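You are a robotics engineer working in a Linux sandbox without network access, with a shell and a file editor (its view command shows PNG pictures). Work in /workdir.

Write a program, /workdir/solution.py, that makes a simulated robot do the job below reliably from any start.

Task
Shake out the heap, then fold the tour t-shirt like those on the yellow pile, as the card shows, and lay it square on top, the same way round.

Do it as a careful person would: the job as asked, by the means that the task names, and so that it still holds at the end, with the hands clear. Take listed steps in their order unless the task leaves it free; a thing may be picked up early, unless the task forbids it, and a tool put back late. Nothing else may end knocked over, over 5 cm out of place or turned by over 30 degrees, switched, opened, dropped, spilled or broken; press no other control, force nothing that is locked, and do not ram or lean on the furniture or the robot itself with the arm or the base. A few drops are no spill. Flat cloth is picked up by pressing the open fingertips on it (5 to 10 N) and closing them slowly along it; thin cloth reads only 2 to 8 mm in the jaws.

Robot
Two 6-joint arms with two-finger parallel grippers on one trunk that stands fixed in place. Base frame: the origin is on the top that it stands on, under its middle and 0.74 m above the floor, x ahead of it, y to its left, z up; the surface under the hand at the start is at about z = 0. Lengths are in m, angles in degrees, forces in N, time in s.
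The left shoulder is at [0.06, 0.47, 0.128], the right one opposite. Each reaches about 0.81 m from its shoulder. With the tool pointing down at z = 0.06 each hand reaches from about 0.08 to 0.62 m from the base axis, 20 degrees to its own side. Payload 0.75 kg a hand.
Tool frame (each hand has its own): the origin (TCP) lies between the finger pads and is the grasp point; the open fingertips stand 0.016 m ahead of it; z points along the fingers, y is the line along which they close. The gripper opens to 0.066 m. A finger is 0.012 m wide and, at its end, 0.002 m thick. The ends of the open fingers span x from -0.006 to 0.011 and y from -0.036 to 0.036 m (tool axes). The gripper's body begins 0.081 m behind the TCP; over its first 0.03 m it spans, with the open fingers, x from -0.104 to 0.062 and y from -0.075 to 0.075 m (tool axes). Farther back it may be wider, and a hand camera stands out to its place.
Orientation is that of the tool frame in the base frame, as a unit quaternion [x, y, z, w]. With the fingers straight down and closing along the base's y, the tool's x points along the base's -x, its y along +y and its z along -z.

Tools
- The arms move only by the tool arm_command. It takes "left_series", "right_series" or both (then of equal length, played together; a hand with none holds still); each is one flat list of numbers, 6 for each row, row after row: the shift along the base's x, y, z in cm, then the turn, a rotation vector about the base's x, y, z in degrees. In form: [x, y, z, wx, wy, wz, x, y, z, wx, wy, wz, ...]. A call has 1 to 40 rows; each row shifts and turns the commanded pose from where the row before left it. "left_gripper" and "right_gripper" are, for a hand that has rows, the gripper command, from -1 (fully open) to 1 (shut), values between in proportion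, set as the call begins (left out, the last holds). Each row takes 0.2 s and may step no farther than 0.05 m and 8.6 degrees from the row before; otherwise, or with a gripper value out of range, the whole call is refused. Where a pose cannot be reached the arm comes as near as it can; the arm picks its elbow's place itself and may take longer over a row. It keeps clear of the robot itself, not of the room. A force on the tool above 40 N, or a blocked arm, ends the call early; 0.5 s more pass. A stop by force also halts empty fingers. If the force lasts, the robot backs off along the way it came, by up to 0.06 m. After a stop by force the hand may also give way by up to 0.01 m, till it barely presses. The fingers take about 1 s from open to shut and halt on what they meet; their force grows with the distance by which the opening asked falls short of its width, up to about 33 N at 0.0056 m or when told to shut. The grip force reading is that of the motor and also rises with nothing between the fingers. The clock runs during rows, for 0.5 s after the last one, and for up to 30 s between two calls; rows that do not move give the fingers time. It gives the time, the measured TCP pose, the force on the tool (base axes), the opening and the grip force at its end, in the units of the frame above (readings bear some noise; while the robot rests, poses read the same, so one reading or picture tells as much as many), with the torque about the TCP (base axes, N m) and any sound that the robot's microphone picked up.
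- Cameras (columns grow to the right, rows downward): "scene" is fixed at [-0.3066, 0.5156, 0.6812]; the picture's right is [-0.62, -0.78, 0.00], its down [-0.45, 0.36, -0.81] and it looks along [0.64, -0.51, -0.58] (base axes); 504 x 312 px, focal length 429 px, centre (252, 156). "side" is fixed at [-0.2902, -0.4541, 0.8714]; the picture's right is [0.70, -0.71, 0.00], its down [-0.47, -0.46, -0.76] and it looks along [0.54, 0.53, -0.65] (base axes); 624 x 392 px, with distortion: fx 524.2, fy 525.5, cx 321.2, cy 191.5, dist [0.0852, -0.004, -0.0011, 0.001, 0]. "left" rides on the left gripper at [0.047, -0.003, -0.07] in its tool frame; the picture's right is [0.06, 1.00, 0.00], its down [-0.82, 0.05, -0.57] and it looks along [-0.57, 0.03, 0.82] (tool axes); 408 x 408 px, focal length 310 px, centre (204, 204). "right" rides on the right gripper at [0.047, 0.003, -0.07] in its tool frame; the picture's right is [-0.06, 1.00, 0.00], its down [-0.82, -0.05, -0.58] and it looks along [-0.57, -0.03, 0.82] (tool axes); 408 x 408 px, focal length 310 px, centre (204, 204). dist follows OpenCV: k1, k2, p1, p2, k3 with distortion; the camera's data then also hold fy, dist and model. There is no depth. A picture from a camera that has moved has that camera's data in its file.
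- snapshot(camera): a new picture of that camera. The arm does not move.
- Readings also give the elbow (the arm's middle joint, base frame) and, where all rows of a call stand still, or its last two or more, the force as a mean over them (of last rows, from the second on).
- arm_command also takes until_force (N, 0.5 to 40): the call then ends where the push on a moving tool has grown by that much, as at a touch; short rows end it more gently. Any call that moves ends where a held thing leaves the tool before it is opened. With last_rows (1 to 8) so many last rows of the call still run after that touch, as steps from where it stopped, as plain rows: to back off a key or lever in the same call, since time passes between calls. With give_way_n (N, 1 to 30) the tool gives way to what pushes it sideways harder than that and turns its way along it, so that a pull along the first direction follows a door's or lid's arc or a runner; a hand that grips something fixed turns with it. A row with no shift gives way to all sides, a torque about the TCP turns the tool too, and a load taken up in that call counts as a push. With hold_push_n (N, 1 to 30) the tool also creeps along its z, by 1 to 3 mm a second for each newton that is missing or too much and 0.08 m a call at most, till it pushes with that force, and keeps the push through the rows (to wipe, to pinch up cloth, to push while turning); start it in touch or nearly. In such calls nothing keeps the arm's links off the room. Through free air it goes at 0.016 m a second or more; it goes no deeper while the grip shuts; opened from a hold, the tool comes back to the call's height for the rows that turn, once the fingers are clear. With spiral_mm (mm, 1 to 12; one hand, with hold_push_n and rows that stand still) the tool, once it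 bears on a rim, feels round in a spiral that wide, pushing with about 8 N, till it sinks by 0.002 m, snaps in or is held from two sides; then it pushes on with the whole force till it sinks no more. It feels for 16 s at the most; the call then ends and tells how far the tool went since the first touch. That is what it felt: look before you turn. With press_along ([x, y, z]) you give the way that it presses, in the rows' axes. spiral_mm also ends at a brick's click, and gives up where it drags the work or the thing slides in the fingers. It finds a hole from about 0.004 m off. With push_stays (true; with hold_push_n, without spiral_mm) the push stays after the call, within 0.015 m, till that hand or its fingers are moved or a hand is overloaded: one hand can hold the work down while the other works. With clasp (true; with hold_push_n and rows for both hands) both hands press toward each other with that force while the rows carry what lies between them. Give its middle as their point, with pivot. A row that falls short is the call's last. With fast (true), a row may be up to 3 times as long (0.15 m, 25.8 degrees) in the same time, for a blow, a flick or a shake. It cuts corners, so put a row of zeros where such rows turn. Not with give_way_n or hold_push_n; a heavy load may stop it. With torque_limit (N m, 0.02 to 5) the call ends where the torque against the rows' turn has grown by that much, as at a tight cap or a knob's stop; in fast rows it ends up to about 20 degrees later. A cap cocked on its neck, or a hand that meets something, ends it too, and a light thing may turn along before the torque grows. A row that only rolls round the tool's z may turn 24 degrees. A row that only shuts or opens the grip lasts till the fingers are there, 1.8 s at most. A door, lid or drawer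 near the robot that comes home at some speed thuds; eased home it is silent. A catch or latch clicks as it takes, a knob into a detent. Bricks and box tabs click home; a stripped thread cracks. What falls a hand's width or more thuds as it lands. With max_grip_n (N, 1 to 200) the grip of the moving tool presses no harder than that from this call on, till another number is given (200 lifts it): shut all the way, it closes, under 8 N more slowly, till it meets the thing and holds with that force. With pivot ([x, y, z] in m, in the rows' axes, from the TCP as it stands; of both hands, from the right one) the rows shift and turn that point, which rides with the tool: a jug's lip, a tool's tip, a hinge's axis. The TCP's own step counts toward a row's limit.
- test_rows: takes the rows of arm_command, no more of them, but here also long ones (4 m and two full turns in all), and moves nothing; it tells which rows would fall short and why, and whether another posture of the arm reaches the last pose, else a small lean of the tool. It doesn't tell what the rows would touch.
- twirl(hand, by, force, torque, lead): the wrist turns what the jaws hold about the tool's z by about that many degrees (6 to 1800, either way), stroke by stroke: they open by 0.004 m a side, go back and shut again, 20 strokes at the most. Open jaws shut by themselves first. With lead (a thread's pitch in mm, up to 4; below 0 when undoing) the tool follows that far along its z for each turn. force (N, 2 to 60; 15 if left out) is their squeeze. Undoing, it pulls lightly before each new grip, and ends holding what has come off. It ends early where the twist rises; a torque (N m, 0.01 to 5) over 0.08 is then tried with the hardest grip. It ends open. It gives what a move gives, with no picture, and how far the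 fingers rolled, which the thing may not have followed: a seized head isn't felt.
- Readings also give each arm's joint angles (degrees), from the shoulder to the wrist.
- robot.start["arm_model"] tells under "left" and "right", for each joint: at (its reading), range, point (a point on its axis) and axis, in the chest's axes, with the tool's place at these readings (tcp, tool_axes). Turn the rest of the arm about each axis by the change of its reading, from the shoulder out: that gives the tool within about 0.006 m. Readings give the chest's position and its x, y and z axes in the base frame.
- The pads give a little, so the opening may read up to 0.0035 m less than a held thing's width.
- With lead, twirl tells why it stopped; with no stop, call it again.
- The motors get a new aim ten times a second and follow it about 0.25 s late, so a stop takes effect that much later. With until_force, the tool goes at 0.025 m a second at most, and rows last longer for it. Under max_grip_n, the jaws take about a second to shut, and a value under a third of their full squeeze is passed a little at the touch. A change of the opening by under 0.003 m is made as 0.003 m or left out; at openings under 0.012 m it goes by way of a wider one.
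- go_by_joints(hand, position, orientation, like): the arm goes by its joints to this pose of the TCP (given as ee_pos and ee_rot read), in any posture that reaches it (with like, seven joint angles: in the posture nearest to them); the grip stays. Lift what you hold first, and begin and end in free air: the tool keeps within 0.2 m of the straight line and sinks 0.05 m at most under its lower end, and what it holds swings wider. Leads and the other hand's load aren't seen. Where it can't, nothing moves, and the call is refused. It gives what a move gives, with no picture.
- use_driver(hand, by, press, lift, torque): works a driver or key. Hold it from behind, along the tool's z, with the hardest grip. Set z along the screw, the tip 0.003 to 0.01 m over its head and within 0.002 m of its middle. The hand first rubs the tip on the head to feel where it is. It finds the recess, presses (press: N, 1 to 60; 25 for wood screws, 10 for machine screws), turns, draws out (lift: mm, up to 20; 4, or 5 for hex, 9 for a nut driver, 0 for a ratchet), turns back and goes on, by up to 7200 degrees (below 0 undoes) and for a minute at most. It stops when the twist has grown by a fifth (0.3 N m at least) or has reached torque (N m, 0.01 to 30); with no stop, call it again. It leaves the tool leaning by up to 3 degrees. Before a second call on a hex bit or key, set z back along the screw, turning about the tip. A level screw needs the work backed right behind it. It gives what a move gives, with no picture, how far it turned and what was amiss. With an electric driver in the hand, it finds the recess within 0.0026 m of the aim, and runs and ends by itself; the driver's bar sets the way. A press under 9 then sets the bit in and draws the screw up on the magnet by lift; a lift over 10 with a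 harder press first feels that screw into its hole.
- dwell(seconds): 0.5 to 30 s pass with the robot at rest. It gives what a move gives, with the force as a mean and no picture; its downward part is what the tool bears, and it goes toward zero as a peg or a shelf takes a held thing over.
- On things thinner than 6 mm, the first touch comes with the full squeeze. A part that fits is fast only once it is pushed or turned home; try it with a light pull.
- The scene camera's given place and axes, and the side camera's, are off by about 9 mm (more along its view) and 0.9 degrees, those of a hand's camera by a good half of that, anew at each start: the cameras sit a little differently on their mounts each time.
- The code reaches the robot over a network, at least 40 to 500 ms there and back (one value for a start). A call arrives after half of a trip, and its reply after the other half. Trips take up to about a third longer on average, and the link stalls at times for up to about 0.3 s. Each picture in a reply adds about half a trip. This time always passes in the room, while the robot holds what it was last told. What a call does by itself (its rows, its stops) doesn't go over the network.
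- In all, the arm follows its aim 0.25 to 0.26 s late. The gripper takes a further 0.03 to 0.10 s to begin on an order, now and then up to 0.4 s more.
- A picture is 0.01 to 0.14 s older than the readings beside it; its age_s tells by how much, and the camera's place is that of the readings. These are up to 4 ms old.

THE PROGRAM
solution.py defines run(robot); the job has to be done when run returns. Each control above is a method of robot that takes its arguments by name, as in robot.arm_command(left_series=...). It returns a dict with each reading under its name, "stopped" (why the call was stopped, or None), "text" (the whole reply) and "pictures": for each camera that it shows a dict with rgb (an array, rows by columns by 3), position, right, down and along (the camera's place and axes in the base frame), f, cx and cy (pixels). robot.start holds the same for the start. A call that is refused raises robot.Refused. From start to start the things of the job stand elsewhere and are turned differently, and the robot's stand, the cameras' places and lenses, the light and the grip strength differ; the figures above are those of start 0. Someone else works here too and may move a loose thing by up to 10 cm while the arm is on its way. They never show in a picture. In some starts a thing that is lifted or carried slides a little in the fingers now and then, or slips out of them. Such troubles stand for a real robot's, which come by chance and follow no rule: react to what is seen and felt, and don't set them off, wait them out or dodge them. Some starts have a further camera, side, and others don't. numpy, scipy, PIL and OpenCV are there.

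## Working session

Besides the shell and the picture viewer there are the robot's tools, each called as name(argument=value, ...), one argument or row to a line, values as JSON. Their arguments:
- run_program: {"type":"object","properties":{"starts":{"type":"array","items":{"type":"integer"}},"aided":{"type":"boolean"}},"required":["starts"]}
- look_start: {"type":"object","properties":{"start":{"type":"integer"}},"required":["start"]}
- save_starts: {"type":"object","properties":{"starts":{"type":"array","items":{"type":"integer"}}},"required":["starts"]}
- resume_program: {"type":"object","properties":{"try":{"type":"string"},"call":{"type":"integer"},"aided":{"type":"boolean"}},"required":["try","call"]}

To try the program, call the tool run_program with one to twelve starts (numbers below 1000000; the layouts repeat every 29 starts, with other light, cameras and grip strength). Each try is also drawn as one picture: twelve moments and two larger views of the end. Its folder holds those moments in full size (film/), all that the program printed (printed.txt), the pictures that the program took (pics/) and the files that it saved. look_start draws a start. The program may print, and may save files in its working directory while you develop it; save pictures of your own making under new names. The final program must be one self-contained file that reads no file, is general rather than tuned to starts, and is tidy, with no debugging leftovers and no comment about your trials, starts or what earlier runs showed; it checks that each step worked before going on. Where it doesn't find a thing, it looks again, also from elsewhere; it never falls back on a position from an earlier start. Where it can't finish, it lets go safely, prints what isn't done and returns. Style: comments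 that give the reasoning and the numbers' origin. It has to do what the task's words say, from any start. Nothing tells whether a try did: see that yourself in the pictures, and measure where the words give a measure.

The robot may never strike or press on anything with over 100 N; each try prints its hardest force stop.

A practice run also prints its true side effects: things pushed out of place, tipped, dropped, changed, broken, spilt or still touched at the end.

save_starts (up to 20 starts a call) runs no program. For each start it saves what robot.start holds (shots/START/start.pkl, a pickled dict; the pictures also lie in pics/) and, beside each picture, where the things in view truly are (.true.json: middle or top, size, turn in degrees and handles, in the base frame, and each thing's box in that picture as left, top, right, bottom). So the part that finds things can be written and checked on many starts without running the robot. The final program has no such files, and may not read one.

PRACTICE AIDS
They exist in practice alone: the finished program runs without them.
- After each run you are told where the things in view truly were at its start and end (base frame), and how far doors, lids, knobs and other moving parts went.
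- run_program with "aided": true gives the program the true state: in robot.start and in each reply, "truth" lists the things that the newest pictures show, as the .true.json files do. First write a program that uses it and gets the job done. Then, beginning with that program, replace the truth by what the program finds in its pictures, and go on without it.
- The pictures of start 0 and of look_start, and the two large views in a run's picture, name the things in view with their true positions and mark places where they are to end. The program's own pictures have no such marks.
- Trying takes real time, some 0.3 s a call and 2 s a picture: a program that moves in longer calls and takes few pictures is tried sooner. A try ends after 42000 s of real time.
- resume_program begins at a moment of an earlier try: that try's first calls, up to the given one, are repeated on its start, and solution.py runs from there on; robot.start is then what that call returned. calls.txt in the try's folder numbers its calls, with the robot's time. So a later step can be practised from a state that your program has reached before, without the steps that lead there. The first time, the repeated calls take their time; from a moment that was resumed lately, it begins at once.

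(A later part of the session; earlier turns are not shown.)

```bash
cd /workdir; cat src/40_see.py src/50_table.py
```

```text
# ------------------------------------------------------------------ seeing

GRID = map_xy(np.indices(MAP_SHAPE)[::-1].transpose(1, 2, 0))     # table coordinates of all map cells
NORMAL_WEIGHT = 0.015     # when outlines are compared, 10 degrees between them count as 2.6 mm


def yellowness(rgb):
    """Log of green over blue, which shade leaves alone: grey 0, wood near 0.4, the shirts over 0.7."""
    soft = blur(rgb, 0.7) + 6
    return np.log(soft[..., 1] / soft[..., 2])


def polygon(corners):
    mask = np.zeros(MAP_SHAPE, np.uint8)
    cv2.fillPoly(mask, [np.round(map_cell(corners) * 16).astype(np.int32)], 1, shift=4)
    return mask > 0


def patches(mask):
    """The connected parts of a mask with their holes filled, largest first."""
    outlines = cv2.findContours(mask.astype(np.uint8), cv2.RETR_EXTERNAL, cv2.CHAIN_APPROX_NONE)[0]
    return [cv2.drawContours(np.zeros(mask.shape, np.uint8), [c], 0, 1, -1) > 0
            for c in sorted(outlines, key=cv2.contourArea, reverse=True)[:6] if cv2.contourArea(c) > 12]


def area(mask):
    return mask.sum() * CELL**2


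def distance_to(mask):
    return cv2.distanceTransform((~mask).astype(np.uint8), cv2.DIST_L2, 5) * CELL


def sample(image, xy):
    """A map's values at table points."""
    cells = np.clip(np.round(map_cell(xy)).astype(int), 0, np.subtract(MAP_SHAPE[::-1], 1))
    return image[cells[..., 1], cells[..., 0]]


class Eyes:
    """Takes pictures and tells cloth from wood in them."""

    def __init__(self, arms):
        self.arms = arms
        self.fixed = [n for n in arms.robot.start["pictures"] if n not in HANDS]
        self.wood = {}

    def snap(self, *names):
        shots = [Picture(n, self.arms.robot.snapshot(camera=n)["pictures"][n]) for n in names]
        return [self.arms.calibration.correct(p) for p in shots]

    def learn_wood(self, pictures):
        """Each camera has its own colour cast: take the commonest tint within the arms' reach."""
        near = length(GRID - (0.3, 0.0)) < 0.33
        for name in {p.name for p in pictures}:
            tints = np.concatenate([p.on_map(yellowness(p.rgb))[near] for p in pictures if p.name == name])
            counts, edges = np.histogram(tints, np.arange(0.24, 0.6, 0.02))
            self.wood[name] = edges[counts.argmax()] + 0.01

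    def excess(self, picture):
        return yellowness(picture.rgb) - self.wood[picture.name]

    def top(self, pictures, z=0.003):
        return Top([(p, self.excess(p)) for p in pictures], z)

    def prints(self, picture, z):
        """Pixels of the round prints in a picture: holes in the yellow that are 8 cm across."""
        outlines, nesting = cv2.findContours((self.excess(picture) > 0.1).astype(np.uint8),
                                             cv2.RETR_CCOMP, cv2.CHAIN_APPROX_NONE)
        found = []
        for k, outline in enumerate(outlines):
            if nesting[0, k, 3] >= 0 and len(outline) > 30:
                rim = picture.on_plane(outline[:, 0], UP * z)[:, :2].astype(np.float32)
                centre, radius = cv2.minEnclosingCircle(rim)
                if 0.03 < radius < 0.055 and cv2.contourArea(rim) > 0.65 * np.pi * radius**2:
                    moments = cv2.moments(rim)
                    found.append(picture.project(at((moments["m10"], moments["m01"]), 0) / moments["m00"] + UP * z))
        return found


class Top:
    """The table from above, put together from pictures as if all in them lay at the height z."""

    def __init__(self, views, z):
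        total, tint = np.full(MAP_SHAPE, 1e-6, np.float32), np.zeros(MAP_SHAPE, np.float32)
        self.rgb = np.zeros(MAP_SHAPE + (3,), np.float32)
        self.bare = np.zeros(MAP_SHAPE, bool)
        for picture, excess in views:
            # Robot, card and print are greyer than wood; their blurred rims would pass for wood.
            clear = picture.on_map(shrink(excess > -0.11, 3).astype(np.float32), z) > 0.99
            here = picture.on_map(excess, z)
            self.bare |= clear & (here < 0.1)
            # The steepest view counts by far the most, as it shifts raised cloth the least.
            weight = clear * np.exp(-5 * length(GRID - picture.pos[:2]) / picture.pos[2]).astype(np.float32)
            total += weight
            tint += weight * here
            self.rgb += weight[..., None] * picture.on_map(picture.rgb, z)
        self.seen = total > 2e-6
        self.rgb /= total[..., None]
        self.bare = grow(shrink(self.bare, 1), 1)
        self.yellow = (tint / total > 0.19) & ~self.bare     # halfway between wood and cloth

    def cloth_at(self, xy):
        for mask in patches(self.yellow):
            if sample(mask, xy):
                return Patch(mask, self)
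        raise Trouble("no cloth is seen round the print")


class Patch:
    """A piece of cloth seen from above: its mask, and its outline with the outward normals."""

    def __init__(self, mask, top):
        self.mask, self.top = mask, top
        found = cv2.findContours(mask.astype(np.uint8), cv2.RETR_EXTERNAL, cv2.CHAIN_APPROX_NONE)[0]
        cells = max(found, key=len)[:, 0]
        self.outline = map_xy(cells)
        normals = unit(sample(np.dstack(np.gradient(blur(mask, 2))), self.outline))
        # Where something hides the cloth, the mask's outline is not the cloth's edge.
        true = sample(grow(top.bare, 3), self.outline)
        self.edge, self.normals = (self.outline + normals * CELL / 2)[true], normals[true]
        self.points = GRID[mask]
        self.centre = self.points.mean(axis=0)
        self.search = cKDTree(np.c_[self.edge, NORMAL_WEIGHT * self.normals])

    def tip_toward(self, direction, near=None, within=np.inf):
        """The point that sticks out farthest in a direction, of those near a place."""
        points = self.outline if near is None else self.outline[length(self.outline - near) < within]
        return points[np.argmax(points @ direction)] if len(points) else None

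    def farthest_from(self, xy):
        return self.outline[np.argmax(length(self.outline - xy))]

    def nearest_to(self, xy):
        return self.outline[np.argmin(length(self.outline - xy))]

    def outward_at(self, tip):
        """The heading in which a corner points."""
        near = length(self.points - tip)
        return heading(tip - self.points[near < near.min() + 0.05].mean(axis=0))

    def squareness(self, tip):
        """1 for a square corner, less for a bunched or a blunt one; its rounded tip makes 90 degrees look like 98."""
        ring = np.array([toward(a) for a in range(0, 360, 4)])
        angles = np.array([4 * sample(self.mask, tip + r * ring).sum() for r in (0.025, 0.05)])
        return (np.minimum(angles, 98) / np.maximum(angles, 98)).min()


class Lie:
    """How a flat thing lies: its origin and the heading of its v axis; u runs to the right of v."""

    def __init__(self, origin, way):
        self.origin, self.way = np.asarray(origin, float), way
        self.axes = rz(way - 90)[:2, :2]

    def place(self, uv):
        return self.origin + np.asarray(uv) @ self.axes.T

    def local(self, xy):
        return (np.asarray(xy) - self.origin) @ self.axes


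class Shape:
    """A symmetric outline, given by the corners of its right half from the bottom up."""
    SPACING = 0.005

    def __init__(self, half):
        self.corners = np.vstack([half, np.array(half)[::-1] * (-1, 1)])
        points, normals, telling = [], [], []
        for a, b in zip(self.corners, np.roll(self.corners, -1, axis=0)):
            n = max(round(length(b - a) / self.SPACING), 1)
            points += [a + (b - a) * (k + 0.5) / n for k in range(n)]
            normals += [unit((b - a)[::-1] * (1, -1))] * n
            telling += [min(np.sqrt(20 / n), 1)] * n      # any fold could pass for a long straight side
        self.points, self.normals, self.telling = np.array(points), np.array(normals), np.array(telling)

    def misses(self, lie, patch):
        """For each point of the shape, how far the nearest edge point is, and which it is."""
        return patch.search.query(np.c_[lie.place(self.points), NORMAL_WEIGHT * self.normals @ lie.axes.T])

    def matched(self, lie, patch, weights=1.0):
        """The length of outline that the patch's edge follows."""
        return (weights * np.exp(-(self.misses(lie, patch)[0] / 0.008)**2)).sum() * self.SPACING

    def likeness(self, lie, patch):
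        """What speaks for a lie, less what speaks against it: a part folded over stays inside the outline."""
        outside = self.overhang(lie, patch)
        return self.matched(lie, patch, self.telling) - 15 * area(outside > 0.012) - 1.5 * outside.max()

    def overhang(self, lie, patch):
        """For each cell of the patch, how far it lies outside the shape."""
        return distance_to(polygon(lie.place(self.corners)))[patch.mask]

    def refined(self, lie, patch, tolerances=(0.02, 0.014, 0.01, 0.01, 0.008, 0.008)):
        """The lie, moved step by step onto the parts of the edge that are near."""
        for tolerance in tolerances:
            miss, nearest = self.misses(lie, patch)
            weight = np.exp(-(miss / tolerance)**2)
            slopes = np.c_[self.normals, (self.points[:, ::-1] * (-1, 1) * self.normals).sum(axis=1)]
            off = ((lie.local(patch.edge[nearest]) - self.points) * self.normals).sum(axis=1)
            step = np.linalg.solve(slopes.T * weight @ slopes + np.diag([1, 1, 0.02]), slopes.T * weight @ off)
            lie = Lie(lie.place(step[:2]), lie.way + np.degrees(step[2]))
        return lie

    def fitted(self, patch, ways):
        """The lie, of about these headings, that matches most of the edge.

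        Each edge point votes for where the shape's middle would be if it were
        a point of the shape with the same normal.
        """
        middle, found = self.points.mean(axis=0), []
        points, normals = patch.edge[::3], patch.normals[::3]
        bins = np.arange(-0.24, 0.241, 0.008)
        for way in ways:
            axes = Lie((0, 0), way).axes
            i, j = np.nonzero(normals @ axes @ self.normals.T > 0.97)
            votes = points[i] - (self.points[j] - middle) @ axes.T - patch.centre
            counts = blur(np.histogram2d(*votes.T, bins=(bins, bins), weights=self.telling[j])[0], 0.7)
            peak = bins[list(np.unravel_index(counts.argmax(), counts.shape))] + 0.004
            found.append((counts.max(), Lie(patch.centre + peak - axes @ middle, way)))
        best = [self.refined(lie, patch) for _, lie in sorted(found, key=lambda f: -f[0])[:30]]
        return max(best, key=lambda lie: self.likeness(lie, patch))
# ---------------------------------------------------------- shirt and table

# The flat shirt in metres, as measured from above: u across from the middle, v up from the hem.
HEM, SLEEVE, SEAM = np.array([0.168, 0.0]), np.array([0.271, 0.365]), np.array([0.165, 0.437])
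SHIRT_LENGTH = 0.472
COLLAR = [(0.063, SHIRT_LENGTH), (0.025, 0.459)]
SHIRT = Shape([HEM, (0.168, 0.285), (0.218, 0.272), SLEEVE, SEAM, *COLLAR])
PRINT = np.array([0.0, 0.318])


class Pile:
    """The folded shirts: how the top one lies (v toward its collar), its size and its height."""

    def __init__(self, eyes, pictures):
        self.label = self.find_label(eyes, pictures)
        self.height = self.label[2]
        patch = eyes.top(pictures, self.height).cloth_at(self.label)
        centre, sides, angle = cv2.minAreaRect(patch.outline.astype(np.float32))
        # The print sits toward the fold, away from the collar.
        quarter = max(range(4), key=lambda k: toward(angle + 90 * k) @ (centre - self.label[:2]))
        self.length, self.width = sides[quarter % 2], sides[1 - quarter % 2]
        if not 0.8 * SHIRT_LENGTH < 2 * self.length < 1.2 * SHIRT_LENGTH:
            raise Trouble("the pile is not seen whole")
        # The corners are rounded, so the sides lie some 3 mm inside the rectangle round them.
        u, v = self.width / 2 - 0.004, self.length / 2 - 0.003
        self.lie = Shape([(u, -v), (u, v)]).refined(Lie(centre, angle + 90 * quarter), patch)

    @staticmethod
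    def find_label(eyes, pictures):
        """The point, 1.5 to 12 cm above the table, at which most sight lines to a print meet."""
        lines = [(p.pos, unit(p.rays(pixel))) for p in pictures for pixel in eyes.prints(p, 0.04)]
        origins, rays = np.reshape(lines, (-1, 2, 3)).transpose(1, 0, 2)
        across = np.eye(3) - rays[:, :, None] * rays[:, None]

        def meeting(used):
            return np.linalg.solve(across[used].sum(axis=0), np.einsum("kij,kj->i", across[used], origins[used]))

        points = [meeting([i, j]) for i in range(len(rays)) for j in range(i) if rays[i] @ rays[j] < 0.98]
        groups = [length(np.einsum("kij,kj->ki", across, p - origins)) < 0.005 for p in points if 0.015 < p[2] < 0.12]
        if max(map(sum, groups), default=0) < 2:
            raise Trouble("the pile is not found")
        return meeting(max(groups, key=sum))

    def mask(self, margin):
        return polygon(self.lie.place(np.array([[1, 1], [1, -1], [-1, -1], [-1, 1]])
                                      * (self.width / 2 + margin, self.length / 2 + margin)))


class Table:
    """Where the table is free, and the place on it at which the shirt can lie flat."""

    def __init__(self, pile, top):
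        self.pile = pile
        free = top.seen.copy()
        for mask in patches(top.yellow):
            free |= mask
        free = shrink(grow(free, 6), 4) & ~pile.mask(0.006)
        self.space = distance_to(~free) - distance_to(free)
        # What hides the wood beyond the work area is the card, which leans back by 20 degrees.
        card = ~free & ~pile.mask(0.02) & (GRID[..., 0] > 0.4) & (abs(GRID[..., 1]) < 0.4)
        foot = GRID[::4, ::4][card[::4, ::4]]
        self.room = Room([at(p + (0.34 * z, 0), z) for z in np.arange(0, 0.28, 0.018) for p in foot]
                         + [at(p, pile.height) for p in GRID[::4, ::4][pile.mask(0)[::4, ::4]]])
        self.layout = self.find_layout()

    def find_layout(self):
        """The hem goes toward the right arm, which has to reach its corners, the sleeves to the left arm."""
        origins = np.mgrid[0.16:0.36:0.005, -0.12:0.1:0.005].reshape(2, -1).T
        found = []
        for way in range(74, 107, 4):
            points = origins[:, None] + Lie((0, 0), way).place(SHIRT.points[::2])
            spare = sample(self.space, points).min(axis=1)
            worth = np.minimum(spare, 0.025) + 0.2 * np.minimum(spare, 0.05) - 0.1 * origins[:, 1] - abs(way - 92) / 3000
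            found.append((worth.max(), Lie(origins[worth.argmax()], way)))
        return max(found, key=lambda f: f[0])[1]
```

```bash
cd /workdir; cat src/60_hands.py src/70_job.py src/76_run.py
```

```text
# ---------------------------------------------------------------- pinching

PRESS = 0.003       # aiming this far under the table makes the soft joints press with 5 to 10 N
RELEASE = 0.03      # wider open, low fingers would drag the cloth apart
COMB = 0.03         # takes the rear one of the opened fingers past the flap that they held
STILL_CLOSE = False


class Spot:
    """A pinch: one fingertip lands on the cloth at inner, the other one the opening farther outward.

    The closing line may be skewed from that heading by the angles given, at a cost.
    """

    def __init__(self, inner, outward, opening, skews, height=0.0):
        self.inner, self.outward, self.opening = np.asarray(inner, float), outward, opening
        self.skews, self.height = skews, height
        self.unroll = 0.0      # by how much the wrist will have to roll back afterwards

    def choices(self, room, hand):
        """Poses for the pinch with their cost, best first.

        Both fingertips have to bear, so the tool may lean about its closing line only.
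        """
        found = []
        for skew in self.skews:
            middle = self.inner + toward(self.outward + skew) * self.opening / 2
            for flip in (-90, 90):
                upright = rz(self.outward + skew + flip) @ DOWN
                for lean in range(-42, 43, 6):
                    pose = touching(hand, at(middle, self.height), turn(upright[:, 1] * lean) @ upright, self.opening)
                    reached = abs(pose[5]) < 166 and beyond(hand, pose) == 0 and not cramped(hand, pose)
                    if reached and room.gap({hand: pose}) > room.MARGIN:
                        later = abs(pose[5] + skew - self.unroll)
                        winding = 0.05 * (abs(pose[5]) + later) + max(later - 160, 0)
                        found.append((abs(skew) + lean**2 / 30 + winding, pose))
        return sorted(found, key=lambda f: f[0])


def edge_spot(point, outward, grip, slack=30):
    """A pinch across an edge, which lifts it as a small flap and leaves no lasting crease.

    One fingertip lands by grip inside the edge, the other one clear of it.
    """
    return Spot(point - toward(outward) * grip, outward, min(grip + 0.01, FULL_OPENING), range(-slack, slack + 1, 15))


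CORNER_GRIP, CORNER_OPENING = 0.024, 0.034


def corner_spot(tip, pointing, line=None):
    """A pinch across the edge at a corner; at best square to the line to the other hand, if that is given."""
    outward = pointing if line is None else pointing + wrap(2 * (line + 90 - pointing)) / 2
    skews = [s for s in range(-165, 166, 15) if abs(outward + s - pointing) <= 75]
    return Spot(tip - CORNER_GRIP * toward(pointing), outward, CORNER_OPENING, skews)


def bound_for(spots, ends):
    """Tell the spots of both hands where they will be carried to."""
    turned = wrap(heading(ends["left"] - ends["right"]) - heading(spots["left"].inner - spots["right"].inner))
    for hand, spot in spots.items():
        spot.unroll = turned - bearing(hand, ends[hand]) + bearing(hand, spot.inner)
    return spots


def pinch_poses(room, spots):
    """The best poses for one hand's spot or both hands' spots, or None if there are none."""
    options = [[(cost, h, pose, room.balls(h, pose)) for cost, pose in s.choices(room, h)] for h, s in spots.items()]
    for choice in sorted(itertools.product(*options), key=lambda c: sum(option[0] for option in c)):
        if room.between(*(option[3] for option in choice)) > room.MARGIN:
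            return {hand: pose for _, hand, pose, _ in choice}
    return None


class Hands:
    """Pinching cloth, carrying it and letting it go."""

    def __init__(self, arms):
        self.arms = arms
        self.pinched, self.held = {}, {}      # the poses and the fingertips' places at the last pinch

    def pinch(self, spots):
        """Press the open fingertips on the cloth and shut them; a hand with no spot keeps out of the way."""
        arms = self.arms
        poses = pinch_poses(arms.room, spots)
        if poses is None:
            raise Trouble("the cloth is out of reach")
        idle = {h: PARK[h] for h in HANDS if h not in spots and not arms.holds(h)}
        move = arms.move().to({**idle, **raised(poses, 0.09)}).to(raised(poses, 0.012), rows=2)
        move.to(raised(poses, 0.001 - PRESS), rows=1).wait(ROW)
        if move.run({h: s.opening for h, s in spots.items()}):
            raise Trouble("a hand met something on its way to the cloth")
        # The fingers need 0.3 s to begin and shut at their full opening a second; meanwhile they sink on.
        seconds = 0.3 + max(s.opening for s in spots.values()) / FULL_OPENING
        if STILL_CLOSE:
            arms.move().to(raised(poses, -PRESS), rows=1).run()
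            arms.move().wait(ROW).run({h: 0 for h in spots})
        else:
            arms.move().to(raised(poses, -PRESS - 0.0005), rows=round(seconds / ROW)).run({h: 0 for h in spots})
        self.pinched = dict(arms.pose)
        self.held = {h: (p[:3] + TIP * axes_of(h, p)[:, 2])[:2] for h, p in self.pinched.items()}
        self.check(*spots)

    def check(self, *hands):
        if self.arms.reply["stopped"] or not all(map(self.arms.holds, hands)):
            raise Trouble(self.arms.reply["stopped"] or "the cloth is not held")

    def skew(self, hand, line):
        """By how much the closing line at the pinch was off square to a heading."""
        return wrap(2 * (heading(axes_of(hand, self.pinched[hand])[:, 1]) - line - 90)) / 2

    def carrying(self, hand, xy, z, turned=0.0, lean=(0.0, 0.0)):
        """The pose with the fingertips at xy and z, turned by so much since the pinch.

        lean is the way in which the fingers point, seen from above, times their angle from upright.
        """
        first = self.pinched[hand]
        roll = np.clip(first[5] + bearing(hand, xy) - bearing(hand, first) - turned, -165, 165)
        pose = eased(hand, place(at(xy, z + TIP), *(lean @ rz(bearing(hand, xy))[:2, :2]), roll))
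        pose[:3] += TIP * (-UP - axes_of(hand, pose)[:, 2])
        return pose

    def pair(self, centre, way, span, z, tilt=0.0, lean=(0.0, 0.0), squared=1.0):
        """Poses for both hands, the left one lying toward way from the right one and higher by tilt.

        The share squared of the pinches' skew is rolled out, so that the jaws lie flat on hanging cloth.
        """
        line, half = heading(self.held["left"] - self.held["right"]), np.sqrt(span**2 - tilt**2) * toward(way) / 2
        return {h: self.carrying(h, centre + k * half, z + k * tilt / 2,
                                 wrap(way - line) - squared * self.skew(h, line), lean)
                for h, k in zip(HANDS, (1, -1))}

    def let_go(self, hands=HANDS, onward=None):
        """Open a little and draw the fingers back off the cloth, after combing its flap flat if a heading is given."""
        arms = self.arms
        low = [h for h in hands if arms.pose[h][2] < 0.14 or arms.opening[h] == 0]
        if low:
            move = arms.move().wait(ROW)
            if onward is not None and COMB:
                move.wait(ROW).by(at(COMB * toward(onward), 0), low, rows=2)
            move.to({h: move.last[h][:3] - 0.05 * axes_of(h, arms.pose[h])[:, 2] for h in low}, rows=2)
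            move.by(UP * 0.07, low, rows=1).run({h: max(arms.opening[h], RELEASE) for h in low})
# --------------------------------------------------------------------- job

# Poses from which the two hand cameras together see all of the table between pile, card and edge.
LOOK = {"left": place((0.37, 0.31, 0.49), 38, -9, -162), "right": place((0.18, -0.04, 0.48), 48, 24, 148)}
LEFT_LOOK = place((0.22, 0.26, 0.55), 46, -18, -153)      # the most that the left one sees alone
PARK = {"left": place((0.35, 0.42, 0.3), roll=-90), "right": place((0.28, -0.33, 0.3), roll=90)}
# Views of the table with much lean and roll between them, which the calibration needs.
SURVEY = {"left": [place((0.3, 0.3, 0.25), -20), place((0.33, 0.1, 0.22), -10), place((0.33, 0.1, 0.22), roll=-80),
                   place((0.2, 0.2, 0.42), 30, 0, -165), place((0.45, 0.44, 0.42), 35, 0, -165), LOOK["left"]],
          "right": [place((0.3, -0.35, 0.25), -20), place((0.3, -0.2, 0.22), -10), place((0.3, -0.2, 0.22), roll=80),
                    place((0.33, -0.17, 0.42), 30, 0, 165), place((0.1, -0.22, 0.42), 30, 0, 165), LOOK["right"]]}


class Job:
    def __init__(self, robot):
        self.arms = Arms(robot)
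        self.eyes, self.hands = Eyes(self.arms), Hands(self.arms)
        self.table = None

    def survey(self):
        """Calibrate, and find the pile, the card, the free table and the heap."""
        pictures = []
        for poses in zip(*SURVEY.values()):
            self.arms.move().to(dict(zip(HANDS, poses))).run()
            pictures += self.eyes.snap(*HANDS)
        fixed = self.eyes.snap(*self.eyes.fixed)
        self.fit = self.arms.calibration.fit(pictures + fixed)
        self.arms.update_poses()
        self.eyes.learn_wood(pictures + fixed)
        top = self.eyes.top(pictures)
        # The pile covers more of the table than the heap does, and shows its print.
        places = [GRID[mask].mean(axis=0) for mask in patches(top.yellow) if area(mask) > 0.015]
        self.table = Table(self.find_pile(places), top)
        self.arms.room = self.table.room
        return self.shirt_in(pictures)

    def find_pile(self, places):
        """Look at each place from two sides, and from two more if need be."""
        for xy in places:
            pictures = []
            for picture in self.views_of(xy):
                pictures.append(picture)
                try:
                    return Pile(self.eyes, pictures)
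                except Trouble:
                    continue
        raise Trouble("the pile is not found")

    def shirt_in(self, pictures):
        top = self.eyes.top(pictures)
        found = patches(top.yellow & ~self.table.pile.mask(0.015))
        if not found:
            raise Trouble("the shirt is not in sight")
        return Patch(found[0], top)

    def look(self):
        """Let go and look at the shirt from above."""
        self.hands.let_go()
        self.arms.move().to(LOOK).run({h: FULL_OPENING for h in HANDS})
        return self.shirt_in(self.eyes.snap(*HANDS))

    def look_past_right_hand(self):
        """Let go with the left hand only, and look at the shirt with its camera."""
        self.hands.let_go(["left"])
        self.arms.move().to({"left": LEFT_LOOK}).run({"left": FULL_OPENING})
        return self.shirt_in(self.eyes.snap("left", *self.eyes.fixed))

    def views_of(self, xy):
        """Pictures of a place on the pile by the right hand's camera, from one side after the other."""
        for shift in ((0.08, 0.02), (-0.06, 0.0), (0.02, 0.08), (0.06, -0.06)):
            pose = viewing("right", at(xy + shift, 0.38), at(xy, 0.04), 160)
            self.arms.move().to({"right": pose}).run({"right": FULL_OPENING})
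            yield self.eyes.snap("right")[0]
# -------------------------------------------------------------- all in turn

MOST_SECONDS = 900


def on_pile(job):
    """How the shirt lies on the pile: its print's offset from the pile's own, and by how much it sticks out."""
    pile, pictures = job.table.pile, []
    job.arms.move().to({"left": PARK["left"]}).run()
    for picture in job.views_of(pile.lie.origin):
        pictures.append(picture)
        try:
            label = Pile.find_label(job.eyes, pictures)
            break
        except Trouble:
            continue
    else:
        raise Trouble("the print does not show on top")
    u, v = abs(pile.lie.local(job.eyes.top(pictures, label[2] - 0.005).cloth_at(label).points)).max(axis=0)
    return np.r_[pile.lie.local(label[:2]) - pile.lie.local(pile.label[:2]), label[2] - pile.height,
                 u - pile.width / 2, v - pile.length / 2]
```

```bash
cd /workdir; cat src/72_spread.py
```

```text
# --------------------------------------------------------------- spreading

# Of each side of the shirt, the right hand takes the hem corner and the left hand the sleeve tip.
CORNER = {"right": HEM, "left": SLEEVE}
OUTWARD = {"right": toward(-45), "left": toward(13)}
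# Laying down by two hands, row by row: the share of the way that is made, and the height as a share
# of the hanging length. The hands come straight down till the cloth's lower end lies on the table,
# and then go forward about as fast as they sink, so that it is neither dragged nor piled up.
LAYING = np.array([[0, 1.21], [0, 1.11], [0, 1.01], [0, 0.91], [0.08, 0.835], [0.17, 0.76], [0.25, 0.68], [0.33, 0.61],
                   [0.42, 0.53], [0.5, 0.455], [0.58, 0.395], [0.67, 0.335], [0.75, 0.27], [0.83, 0.21], [0.92, 0.15],
                   [1, 0.09], [1, 0.025]])
LAY_FIRST, LAY_TILT, LAY_LEAN, LAY_TURN = (0.04, 0.12, 104), 0.03, 0, 1.5
SIDE_PULL = 0.02


class Spread:
    """What is seen of the shirt: how its flat part lies, and how well its corners show."""

    def __init__(self, patch, guess=None):
        self.patch = patch
        self.lie = SHIRT.refined(guess, patch) if guess else SHIRT.fitted(patch, range(0, 360, 4))
        self.misses = SHIRT.misses(self.lie, patch)[0]
        self.matched = SHIRT.matched(self.lie, patch)
        # A heap comes to 0.4 at most by this count, a shirt that lies half open to 0.55 at least.
        self.recognised = SHIRT.likeness(self.lie, patch) + 2.5 * area(patch.mask) > 0.5
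        inked = ~patch.top.yellow & patch.mask & (length(GRID - self.lie.place(PRINT)) < 0.07)
        self.face_up = area(inked) > 0.002      # the disc covers 0.005 square metres
        self.tips, self.showing = {}, {}
        for key in itertools.product(HANDS, (1, -1)):
            self.tips[key], self.showing[key] = self.corner(*key)

    def corner(self, hand, side):
        """The tip that stands for a corner, and from 0 to 1 how near its place and how square it is."""
        due = self.lie.place(CORNER[hand] * (side, 1))
        tip = self.patch.tip_toward(self.lie.axes @ (OUTWARD[hand] * (side, 1)), due, 0.09)
        if tip is None:
            return due, 0.0
        return tip, np.exp(-(length(tip - due) / 0.06)**2) * self.patch.squareness(tip)

    def miss_near(self, uv, within):
        """How far the cloth's edge is from the pattern's, on average round a place of the pattern."""
        return self.misses[length(SHIRT.points - uv) < within].mean()

    def flat(self):
        """Collar and hem lie straight, as they will show or be pinched; the corners can still be drawn out."""
        return (area(self.patch.mask) > 0.9 * cv2.contourArea(SHIRT.corners.astype(np.float32))
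                and self.miss_near((0, SHIRT_LENGTH), 0.13) < 0.009 and self.miss_near((0, 0), 0.1) < 0.014
                and min(self.showing.values()) > 0.35)

    def spot(self, hand, side, line=None):
        tip = self.tips[hand, side]
        return corner_spot(tip, self.patch.outward_at(tip), line)

    def seam_spot(self, side):
        """A spot on the shoulder seam, from which the opposite hem corner is by far the farthest point."""
        edge = self.patch.nearest_to(self.lie.place(SEAM * (side, 1)))
        return corner_spot(edge, self.patch.outward_at(edge))


class Spreader:
    """Gets the shirt from a heap to lying flat and face down."""

    def __init__(self, job):
        self.job, self.arms, self.hands, self.table = job, job.arms, job.hands, job.table
        self.laid = []      # where the hands were when they last laid the shirt down
        self.progress = []      # how much of the outline matched, step by step, since the last fresh start
        self.turned = False

    def free_x(self, y, gap):
        """How far ahead a thing may be at y if it is to keep this gap from the card."""
        xs = np.arange(0.36, 0.62, 0.005)
        blocked = sample(self.table.space, np.c_[xs, np.full(len(xs), y)]) < 0
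        return (xs[blocked.argmax()] if blocked.any() else xs[-1]) - gap

    def trail(self, far, goals=None):
        """Hang the shirt from the left hand, shake it and lay it down in a long trail toward +y."""
        first = np.array([min(0.33, self.free_x(0, 0.16)), -0.06])
        way = np.array([first[0] + 0.03, far]) - first
        roll = np.clip(self.arms.pose["left"][5], -120, 0)
        move = self.arms.move().by(UP * 0.07, ["left"], CALM)
        move.to({"left": place(at(first, 0.57), 40, 0, roll), "right": PARK["right"]})
        for _ in range(2):
            move.by(-UP * 0.13, ["left"], rows=1).by(UP * 0.13, ["left"], rows=1)
        move.wait(2 * ROW).to({"left": place(at(first + 0.15 * way, 0.42), 30, 0, roll)})
        move.to({"left": place(at(first + 0.5 * way, 0.2), 0, 0, roll)})
        move.to({"left": at(first + 0.87 * way, 0.07), **(goals or {})}).to({"left": at(first + way, 0.035)}, CALM).run()
        self.hands.check("left")
        self.laid = [self.arms.pose["left"][:2]]

    def shake_out(self, xy, height):
        """Take the heap in the middle with wide open fingers, and shake it."""
        self.hands.pinch({"left": Spot(xy - (FULL_OPENING / 2, 0), 0, FULL_OPENING, range(-30, 31, 15), height)})
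        self.trail(0.44)

    def take_back(self, height):
        """Lift a badly laid shirt off the pile by the part that lies nearest to the left arm."""
        pile = self.table.pile
        spots = [Spot(pile.lie.place((u, 0.06)), heading(pile.lie.axes[:, 1]), 0.045, range(-90, 91, 15), height)
                 for u in (-0.05, 0, 0.05)]
        spot = min(spots, key=lambda s: length(s.inner - SHOULDER["left"][:2]))
        self.hands.pinch({"left": spot})
        self.arms.move().by(UP * 0.3, ["left"], CALM).run()
        self.trail(0.44)

    def hang(self, span, depth, squared):
        """Hang the shirt, depth long, from both hands and shake it."""
        hands = self.hands
        high, line = np.array([0.32, 0.11 if squared else 0.15]), hands.held["left"] - hands.held["right"]
        move = self.arms.move().by(UP * 0.07, speed=CALM)
        move.to(hands.pair((high + hands.held["right"] + line / 2) / 2, 88 + wrap(heading(line) - 88) / 3,
                           min(span, length(line)), 0.6 * depth, squared=squared))
        move.to(hands.pair(high, 88, span, 1.14 * depth, squared=squared))
        for _ in range(2):
            move.by(-UP * 0.1, rows=1).by(UP * 0.1, rows=1)
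        move.wait(3 * ROW).run()
        hands.check(*HANDS)

    def lay(self, span, depth, first, last, squared):
        """Lay the hanging shirt down; first and last are the middle between the hands and their line's heading."""
        move = self.arms.move()
        for k, (made, height) in enumerate(LAYING):
            turned = min(made * (1 + LAY_TURN * (1 - made)), 1)
            x, y, way = np.add(first, np.subtract(last, first) * (made, made, turned))
            move.to(self.hands.pair(np.array([x, y]), way, span, height * depth, LAY_TILT * min(height, 1) * squared,
                                    np.array([-LAY_LEAN * made, 0]), squared), rows=1 if k else 5)
        move.run()
        self.hands.check(*HANDS)
        self.laid = [self.arms.pose[h][:2] for h in HANDS]

    def stretch(self, spot):
        """Hang the shirt from one spot, and take the corner that hung lowest with the right hand."""
        self.hands.pinch({"left": spot})
        far, view = 0.52, viewing("right", np.array([0.32, -0.14, 0.28]), np.array([0.33, 0.03, 0]), -35)
        for _ in range(2):
            self.trail(far, {"right": view})
            cone = self.job.shirt_in(self.job.eyes.snap("right"))
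            tip = cone.farthest_from(self.arms.pose["left"][:2])
            spot = corner_spot(tip, cone.outward_at(tip))
            if spot.choices(self.arms.room, "right"):
                break
            far -= tip[1] - 0.05      # the shirt is still bunched, and its trail short
        self.hands.pinch({"right": spot})
        self.lay_by_diagonal()

    def lay_by_diagonal(self):
        """Laid down from a diagonal, the shirt shows the sleeve that is on the side of the held hem corner."""
        held = self.hands.held
        span = min(length(held["left"] - held["right"]) + 0.015, length(SLEEVE + HEM * (1, -1)) - 2 * CORNER_GRIP)
        last = np.array([min(0.42, self.free_x(-0.05, 0.085)), -0.05]) + span / 2 * toward(82)
        self.hang(span, 0.33, 0)
        self.lay(span, 0.33, (0.16, 0.14, 78), (*last, 82), 0)
        self.progress = []
        # If it is the right hand that has the hem corner, it keeps it, and the left takes that sleeve.
        seen = Spread(self.job.look_past_right_hand())
        for side in (1, -1):
            spot = self.side_spots(seen, side)["left"]
            near = length(seen.lie.place(HEM * (side, 1)) - self.arms.pose["right"][:2]) < 0.09
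            if seen.recognised and near and seen.showing["left", side] > 0.2 and spot.choices(self.arms.room, "left"):
                self.progress.append(seen.matched)
                self.hands.pinch({"left": spot})
                return self.lay_by_side()

    def side_ends(self):
        """Where the fingertips are when the shirt has been laid out by its far side."""
        return {h: self.table.layout.place(CORNER[h] - CORNER_GRIP * OUTWARD[h]) for h in HANDS}

    def side_spots(self, seen, side):
        line = heading(seen.tips["left", side] - seen.tips["right", side])
        return bound_for({h: seen.spot(h, side, line) for h in HANDS}, self.side_ends())

    def lay_by_side(self):
        ends, held = self.side_ends(), self.hands.held
        line = ends["left"] - ends["right"]
        span = min(length(held["left"] - held["right"]) + SIDE_PULL, length(line) + 0.006)
        self.hang(span, SLEEVE[0] + HEM[0], 1)
        self.lay(span, SLEEVE[0] + HEM[0], LAY_FIRST, (*(ends["right"] + line / 2), heading(line)), 1)
        self.hands.let_go(onward=-15)

    def by_a_side(self, seen):
        """Lay the shirt out again by the side whose corners show best, if one does."""
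        gains = [seen.matched - m for m in self.progress]
        if len(gains) > 3 and gains[-4] < 0.1:
            return False
        # The side that is held ends as side 1, so the shirt turns over when it is held by side -1.
        # That is wanted when the print is up, and worth a try when the last step gained nothing.
        stuck = bool(gains) and abs(gains[-1]) < 0.12 and not self.turned
        wanted = -1 if seen.face_up or stuck else 1
        worth = {s: seen.showing["right", s] * np.sqrt(seen.showing["left", s]) for s in (1, -1)}
        for side in sorted(worth, key=lambda s: -worth[s] * ((3 if stuck else 1.7) if s == wanted else 1)):
            spots = self.side_spots(seen, side)
            if worth[side] > 0.3 and pinch_poses(self.arms.room, spots):
                self.progress.append(seen.matched)
                self.turned = side < 0
                self.hands.pinch(spots)
                self.lay_by_side()
                return True
        return False

    def by_a_diagonal(self, seen):
        """Take a clean hem corner and the opposite sleeve."""
        for side in sorted((1, -1), key=lambda s: -seen.showing["right", s]):
            spots = {"right": seen.spot("right", side), "left": seen.spot("left", -side)}
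            if (seen.showing["right", side] > 0.65 and seen.showing["left", -side] > 0.3
                    and pinch_poses(self.arms.room, spots)):
                self.hands.pinch(spots)
                self.lay_by_diagonal()
                return True
        return False

    def by_a_shoulder(self, seen):
        misses = {s: seen.miss_near(SEAM * (s, 1), 0.05) for s in (1, -1)}
        for side in sorted(misses, key=misses.get):
            spot = seen.seam_spot(side)
            if misses[side] < 0.022 and spot.choices(self.arms.room, "left"):
                self.stretch(spot)
                return True
        return False

    def by_a_tip(self, patch):
        """What hung lowest when the shirt was last held is a corner."""
        held = np.linspace(self.laid[0], self.laid[-1], 20) if self.laid else [patch.centre]
        for tip in patch.edge[np.argsort(-cKDTree(held).query(patch.edge)[0])][::10]:
            spot = corner_spot(tip, patch.outward_at(tip))
            if spot.choices(self.arms.room, "left"):
                return self.stretch(spot)
        raise Trouble("the shirt is out of reach")

    def step(self, seen):
        """One step toward flat, by the shortest way that what is seen allows."""
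        if not (seen.recognised and (self.by_a_side(seen) or self.by_a_diagonal(seen) or self.by_a_shoulder(seen))):
            self.by_a_tip(seen.patch)
```

```bash
cd /workdir; cat src/74_fold.py dev/goC.py dev/build.py dev/tryB.py dev/logged.py
```

```text
# ----------------------------------------------------------------- folding

TAPER = 0.020       # each side is folded in this much more at the hem, where a narrow flap would spring back
SIDE_LOOP = {"right": -0.005, "left": 0.01}   # cloth that a fold's rounding takes up
HEM_SHORT = 0.018   # the hem is to end this far below the collar, so that it can't show
HEM_GRIP = 0.024
COLLAR_Y = 0.11     # the right hand can pinch the bundle upright up to here
DRAG_HEIGHT, DRAG_LOSS = 0.2, 0.074     # dragged from so high, the sagging strip spans so much less than its length
FOLD_LEAN, HEM_LEAN, STACK_LEAN = 45, 20, 45
BUNDLE_BITE, BUNDLE_U, STACK_COMB = 0.022, 0.062, False


class Folder:
    """Folds the flat shirt as the card shows."""

    def __init__(self, job):
        self.job, self.arms, self.hands, self.table = job, job.arms, job.hands, job.table
        self.half = self.table.pile.width / 2
        self.strip = Shape([(self.half - TAPER, 0), (self.half, 0.455), *COLLAR])

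    def half_at(self, v):
        return self.half - TAPER * (1 - v / 0.455)

    def fold_side(self, seen, side):
        """Take hem corner and sleeve tip, draw them out, and carry them in an arc to their mirror images in the fold."""
        hands, lie = self.hands, seen.lie
        if min(seen.showing[h, side] for h in HANDS) < 0.2:
            raise Trouble("a corner of the shirt does not show")
        hands.pinch({h: seen.spot(h, side, lie.way) for h in HANDS})
        first, ways, normal = {}, {}, unit((0.455, -TAPER))
        for hand in HANDS:
            # The tip that is seen lies 5 mm inside the pattern's, as the cloth's corners are rounded.
            due = CORNER[hand] - 0.005 * OUTWARD[hand]
            first[hand] = hands.held[hand] + lie.place(due * (side, 1)) - seen.tips[hand, side]
            inner = due - CORNER_GRIP * OUTWARD[hand]
            mirrored = inner - normal * (2 * (inner - (self.half_at(0), 0)) @ normal - SIDE_LOOP[hand])
            ways[hand] = lie.place(mirrored * (side, 1)) - first[hand]
        move = self.arms.move()
        for angle in np.linspace(0, np.pi, 10):
            made = (1 - np.cos(angle)) / 2
            move.to({h: hands.carrying(h, first[h] + made * way, 0.012 + 0.36 * length(way) * np.sin(angle),
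                                       -2 * made * hands.skew(h, lie.way), -unit(way) * FOLD_LEAN * made)
                     for h, way in ways.items()}, rows=1 if angle else 2)
        move.run()
        hands.check(*HANDS)
        hands.let_go(onward=lie.way + 90 * side)

    def side_misses(self, lie, patch, side):
        """How far a folded side lies outside its line, at five places along it."""
        u, v = lie.local(patch.points).T
        return np.array([np.max(side * u[abs(v - at_v) < 0.04], initial=0) - self.half_at(at_v + 0.02)
                         for at_v in np.arange(0.05, 0.45, 0.09)])

    def fold_sides(self, seen):
        """The near side goes first: drawing it out takes up what slack the laying has left."""
        for side in SIDES:
            self.fold_side(seen, side)
            seen = Spread(self.job.look(), seen.lie)
            misses = self.side_misses(seen.lie, seen.patch, side)
            if misses.max() > 0.025 or misses.min() < -0.025:
                raise Trouble("a side is not folded along its line")
        return self.strip.refined(seen.lie, seen.patch), seen.patch

    def collar_goal(self, lie):
        """Where along the strip the collar is to be drawn: toward the right arm, as far as the pile allows."""
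        v = SHIRT_LENGTH - (lie.place((0, SHIRT_LENGTH))[1] - COLLAR_Y) / lie.axes[1, 1]
        across = np.linspace(-self.half, self.half, 9)
        while v < SHIRT_LENGTH / 2 and sample(self.table.space, lie.place(
                np.c_[across, np.full(9, v - self.table.pile.length - 0.012)])).min() < 0:
            v += 0.005
        return v

    def fold_hem(self, lie, patch):
        """Draw the strip back by its hem till the right hand can reach the collar, then fold it in half."""
        hands = self.hands
        u, v = lie.local(patch.points).T
        spots = {}
        for hand, side in zip(HANDS, (-1, 1)):
            across = side * ((side * u[v < 0.05]).max() - 0.028)
            end = v[abs(u - across) < 0.01].min()
            spots[hand] = edge_spot(lie.place((across, end)), lie.way + 180, HEM_GRIP)
        hands.pinch(spots)
        inner = lie.local([spots[h].inner for h in HANDS])
        middle, span = inner[:, 0].mean(), length(inner[0] - inner[1])
        top = self.collar_goal(lie)
        back, last = top - (SHIRT_LENGTH - HEM_GRIP) + DRAG_LOSS, top - HEM_SHORT - HEM_GRIP
        fold = top - SHIRT_LENGTH / 2

        def pair(v, z, lean=0.0):
            return hands.pair(lie.place((middle, v)), lie.way + 90, span, z, lean=-lean * lie.axes[:, 1])

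        move = self.arms.move().to(pair(0.01, 0.06), CALM).to(pair(0.3 * back, 0.85 * DRAG_HEIGHT), CALM)
        move.to(pair(back, DRAG_HEIGHT), CALM).run()
        hands.check(*HANDS)
        self.dragged()
        move = self.arms.move().to(pair(fold, 0.19), CALM)
        for angle in np.linspace(0, np.pi / 2, 8)[1:]:
            move.to(pair(fold + (last - fold) * np.sin(angle)**1.3, 0.018 + 0.172 * np.cos(angle)**1.3,
                         HEM_LEAN * np.sin(angle)), rows=1)
        move.run()
        hands.check(*HANDS)
        hands.let_go(onward=lie.way)
        return Lie(lie.place((0, top)), lie.way)

    def dragged(self):
        pass

    def bundle_in(self, patch, guess):
        """The bundle's lie, from the middle of its collar edge, and its length."""
        v = guess.local(patch.points)[:, 1]
        top, bottom = np.percentile(v, (99.7, 0.5))
        shape = Shape([(self.half - TAPER / 2, bottom - top), (self.half, -0.017), (0.063, 0), (0.025, -0.013)])
        return shape.fitted(patch, [guess.way + a for a in range(-12, 13, 4)]), top - bottom

    def stack(self, lie, size):
        """Lift the bundle by its collar end, and lay it on the pile fold first, which turns it over."""
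        hands, pile = self.hands, self.table.pile
        # The longer the bundle is, the farther the hem lies from the collar; the pinch has to take both.
        grip = np.clip(2 * (size - 0.233) + BUNDLE_BITE, 0.035, 0.056)
        spots = {h: edge_spot(lie.place((side * BUNDLE_U, 0)), lie.way, grip, 60) for h, side in zip(HANDS, (1, -1))}
        hanging, span = size - grip, 2 * BUNDLE_U
        first, last = -size / 2 - 0.015, size / 2 - grip
        hands.pinch(bound_for(spots, {h: pile.lie.place((side * BUNDLE_U, last)) for h, side in zip(HANDS, (-1, 1))}))

        def over_pile(v, z, lean):
            return hands.pair(pile.lie.place((0, v)), pile.lie.way + 90, span, pile.height + z,
                              lean=-lean * pile.lie.axes[:, 1])

        move = self.arms.move()
        for v, z in ((0.0, 0.05), (-0.35, 0.7 * hanging), (-0.7, hanging + 0.09)):
            move.to(hands.pair(lie.place((0, v * hanging - grip / 2)), lie.way - 90, span, z), CALM)
        move.to(over_pile(0.08, hanging + 0.06, 0), CALM).run()
        hands.check(*HANDS)
        self.dragged()
        move = self.arms.move().to(over_pile(first, hanging + 0.03, STACK_LEAN), CALM)
        move.to(over_pile(first, hanging - 0.012, STACK_LEAN), rows=1)
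        for made in np.linspace(0, 1, 9)[1:]:
            move.to(over_pile(first + made * (last - first), 0.022 + (hanging - 0.034) * (1 - made)**0.9, STACK_LEAN),
                    rows=1)
        move.run()
        hands.check(*HANDS)
        hands.let_go(onward=pile.lie.way if STACK_COMB else None)


SIDES = (-1, 1)
def profile(x):
    x1,y1,th1,z1,k2,z2,T2,k3,z3,T3,T4,tilt,zend,lean,tn=x
    W=np.array([[0,z1],[k2,z2],[k3,z3],[1,np.clip(zend,.012,.1)]]); W[:,1]=np.clip(W[:,1],.012,.56)/.439; T=np.r_[0,np.cumsum(np.maximum([T2,T3,T4],.2))]
    return dict(LAYING=np.array([[np.interp(t,T,c) for c in W.T] for t in np.arange(0,T[-1]+.19,.2)]+[[1,.025]]),LAY_FIRST=(x1,y1,th1),LAY_TILT=tilt,LAY_LEAN=lean,LAY_TURN=tn)
def P(z1,z2,z3,tilt): return profile([.04,.12,104,z1,0,z2,.8,.5,z3,1.2,1.2,tilt,.04,0,1.5])
PC,PD,PE,PF=P(.53,.4,.2,.03),P(.5,.36,.19,.1),P(.53,.33,.18,.03),P(.51,.34,.18,.07); NC={'COMB':0}; SC={'STACK_COMB':True}
LANES={0:{**PF},28:{**PD,**NC},21:{**PE,**SC},11:{**PE,'FOLD_LEAN':20,**SC},8:{**PF,**NC,'BUNDLE_BITE':.032},18:{**PD,'STILL_CLOSE':True,'HEM_SHORT':.028},
 3:{**PE,'FOLD_LEAN':20,'BUNDLE_BITE':.032},1:{**PF,**SC,'HEM_SHORT':.028},2:{**PD,'FOLD_LEAN':20,'BUNDLE_U':.05},5:{**PE,**NC,'STACK_LEAN':25},6:{**PD,**SC,'STACK_LEAN':25},23:{**PF,**NC,'FOLD_LEAN':20,'BUNDLE_U':.05}}
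def watch(J,R):
    """notes and extra pictures"""
    H,A,E=J.hands,J.arms,J.eyes; pinch,let_go,look,past=H.pinch,H.let_go,J.look,J.look_past_right_hand
    def pinch2(spots):
        R.note('spots',spots={h:vars(s) for h,s in spots.items()})
        try: pinch(spots)
        finally: R.note('pinch',w={h:A.width(h) for h in spots},pose=dict(A.pose))
        if J.stage!='spread': E.snap(*spots)
    def let_go2(hs=HANDS,onward=None):
        if any(A.holds(h) for h in HANDS):
            R.note('release',w={h:A.width(h) for h in HANDS},pose=dict(A.pose)); E.snap(*(HANDS if onward is not None or J.stage!='spread' else ()),*E.fixed[-1:])
        let_go(hs,onward)
    def look2():
        p=look(); E.snap(*E.fixed[-1:]); R.note('look',J.stage,truth=R.truth.get('tour t-shirt')); return p
    def past2():
        p=past(); R.note('look','keep',truth=R.truth.get('tour t-shirt')); return p
    H.pinch,H.let_go,J.look,J.look_past_right_hand=pinch2,let_go2,look2,past2
    init=Spread.__init__
    def init2(s,*a):
        init(s,*a); R.note('spread',matched=s.matched,rec=s.recognised,up=s.face_up,lie=(s.lie.origin,s.lie.way),area=area(s.patch.mask),showing=s.showing,flat=s.flat())
    Spread.__init__=init2
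    for k in('by_a_side','by_a_diagonal','by_a_shoulder','by_a_tip'):
        def w(s,x,f=getattr(Spreader,k),k=k): J.why=k[5:]; return f(s,x)
        setattr(Spreader,k,w)
    p3=H.pinch
    def pinch3(*a):
        if getattr(J,'why',0): R.note('say',J.why); J.why=0
        p3(*a)
    H.pinch=pinch3
    def dragged(s): E.snap(*E.fixed); R.note('look','drag' if J.stage=='hem' else 'hang',truth=R.truth.get('tour t-shirt'),pose=dict(A.pose))
    Folder.dragged=dragged
    fs,sm=Folder.fold_side,Folder.side_misses
    def fs2(s,seen,side): J.stage='side%d'%side; fs(s,seen,side)
    def sm2(s,*a): m=sm(s,*a); R.note('say',(m*1e3).round().astype(int).tolist()); return m
    Folder.fold_side,Folder.side_misses=fs2,sm2
def job(R,tmax=250):
    J=Job(R); J.stage='spread'; heap=J.survey(); p=J.table.pile; watch(J,R)
    R.note('cal',fit=J.fit,errors=J.arms.calibration.errors,wood=J.eyes.wood)
    R.note('pile',origin=p.lie.origin,way=p.lie.way,size=(p.width,p.length,p.height),layout=(J.table.layout.origin,J.table.layout.way),truth=dict(R.truth),space=J.table.space.astype(np.float16))
    S,D=Spreader(J),Folder(J)
    for z in(.05,.03,.012):
        try: S.shake_out(heap.centre,z); break
        except Trouble as x: R.note('trouble',text=str(x)); heap=J.look()
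    for k in range(30):
        try:
            J.stage='spread'; sp=Spread(J.look())
            if sp.face_up or not sp.flat() or abs(wrap(sp.lie.way-J.table.layout.way))>15:
                if R.t>tmax: return
                S.step(sp); continue
            if R.t>tmax+30: return
            S.progress=[]; lie,patch=D.fold_sides(sp); R.note('lie',lie=(lie.origin,lie.way))
            J.stage='hem'; g=D.fold_hem(lie,patch); patch=J.look(); lie,size=D.bundle_in(patch,g); R.note('lie',lie=(lie.origin,lie.way),size=size,guess=(g.origin,g.way)); R.note('say','size %.0f off %.0f'%(size*1e3,1e3*g.local(lie.origin)[1]))
            J.stage='stack'; D.stack(lie,size)
            try: R.note('say',(on_pile(J)*1e3).round().tolist())
            except Trouble as x: R.note('trouble',text=str(x))
            J.eyes.snap(*J.eyes.fixed); R.note('look','end',truth=R.truth.get('tour t-shirt'))
            if R.t>tmax-40: return
            J.stage='spread'; S.take_back(p.height+.003)
        except Trouble as x: R.note('trouble',text=str(x))
def run(robot):
    import traceback
    cv2.setNumThreads(1)
    R=Logged(robot); R.until=time.time()+140*60; V=LANES[int(os.getcwd().split('start')[-1].split('_')[0])]; globals().update(V); R.note('variant',V=V)
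    try: job(R)
    except Exception: R.note('error',text=traceback.format_exc())
# usage: build.py runfile  -> solution.py (dev build)
import glob,sys
s=''.join(open(f).read()+'\n\n' for f in sorted(glob.glob('/workdir/src/[1-8]*.py')))
s+=open('/workdir/dev/logged.py').read()+''.join(open('/workdir/dev/'+f).read() for f in sys.argv[1:])
s='import os\nos.environ.setdefault("OPENBLAS_NUM_THREADS","1")\n'+s
open('/workdir/solution.py','w').write(s); compile(s,'s','exec')
# tryB.py gofile "[starts]" : the dev runner on the stand-in
from ex import *
import lib
def one(n):
    exec(open(sys.argv[1]).read(),vars(lib)); F=Fake(n%29,n//29); params(F,np.random.default_rng(n)); R=Logged(F,'/tmp/f%d.pkl'%n); vars(lib).update(lib.LANES.get(n,{}))
    try: lib.job(R)
    except Exception: R.note('error',text=traceback.format_exc())
    print(n,F.warn,flush=True)
with mp.Pool(2,maxtasksperchild=1) as p: p.map(one,eval(sys.argv[2]),1)
import os,pickle,time
class Logged:
    """Wraps the robot: every call goes to log.pkl (a stream of pickles)."""
    def __init__(s,robot,path='log.pkl'):
        s.r=robot; s.start=robot.start; s.Refused=robot.Refused; s.f=open(path,'wb'); s.truth={}; s.t=0; s.until=1e18; s.put('start',{},robot.start)
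    def put(s,kind,args,r):
        s.t=r.get('time_s',s.t); r=dict(r)
        for t in r.get('truth') or []:
            k=t['name']
            if not(k.startswith('folded') and t['centre'][2]<.02): s.truth[k]=t
        r['pictures']={k:{**p,'rgb':cv2.imencode('.jpg',np.ascontiguousarray(p['rgb']),[1,98,cv2.IMWRITE_JPEG_SAMPLING_FACTOR,cv2.IMWRITE_JPEG_SAMPLING_FACTOR_444])[1]} for k,p in (r.get('pictures') or {}).items()}
        pickle.dump((kind,s.t,time.time(),args,r),s.f); s.f.flush()
    def note(s,*a,**k):
        pickle.dump(('note',s.t,time.time(),a,k),s.f); s.f.flush()
    def __getattr__(s,name):
        fn=getattr(s.r,name)
        def call(**k):
            if time.time()>s.until: raise TimeoutError('wall')
            r=fn(**k); s.put(name,k,r); return r
        return call
def read_log(path):
    f=open(path,'rb'); o=[]
    while True:
        try: e=pickle.load(f)
        except Exception: return o
        if e[0]!='note':
            for p in e[4]['pictures'].values(): p['rgb']=cv2.imdecode(p['rgb'],1)
        o.append(e)
```

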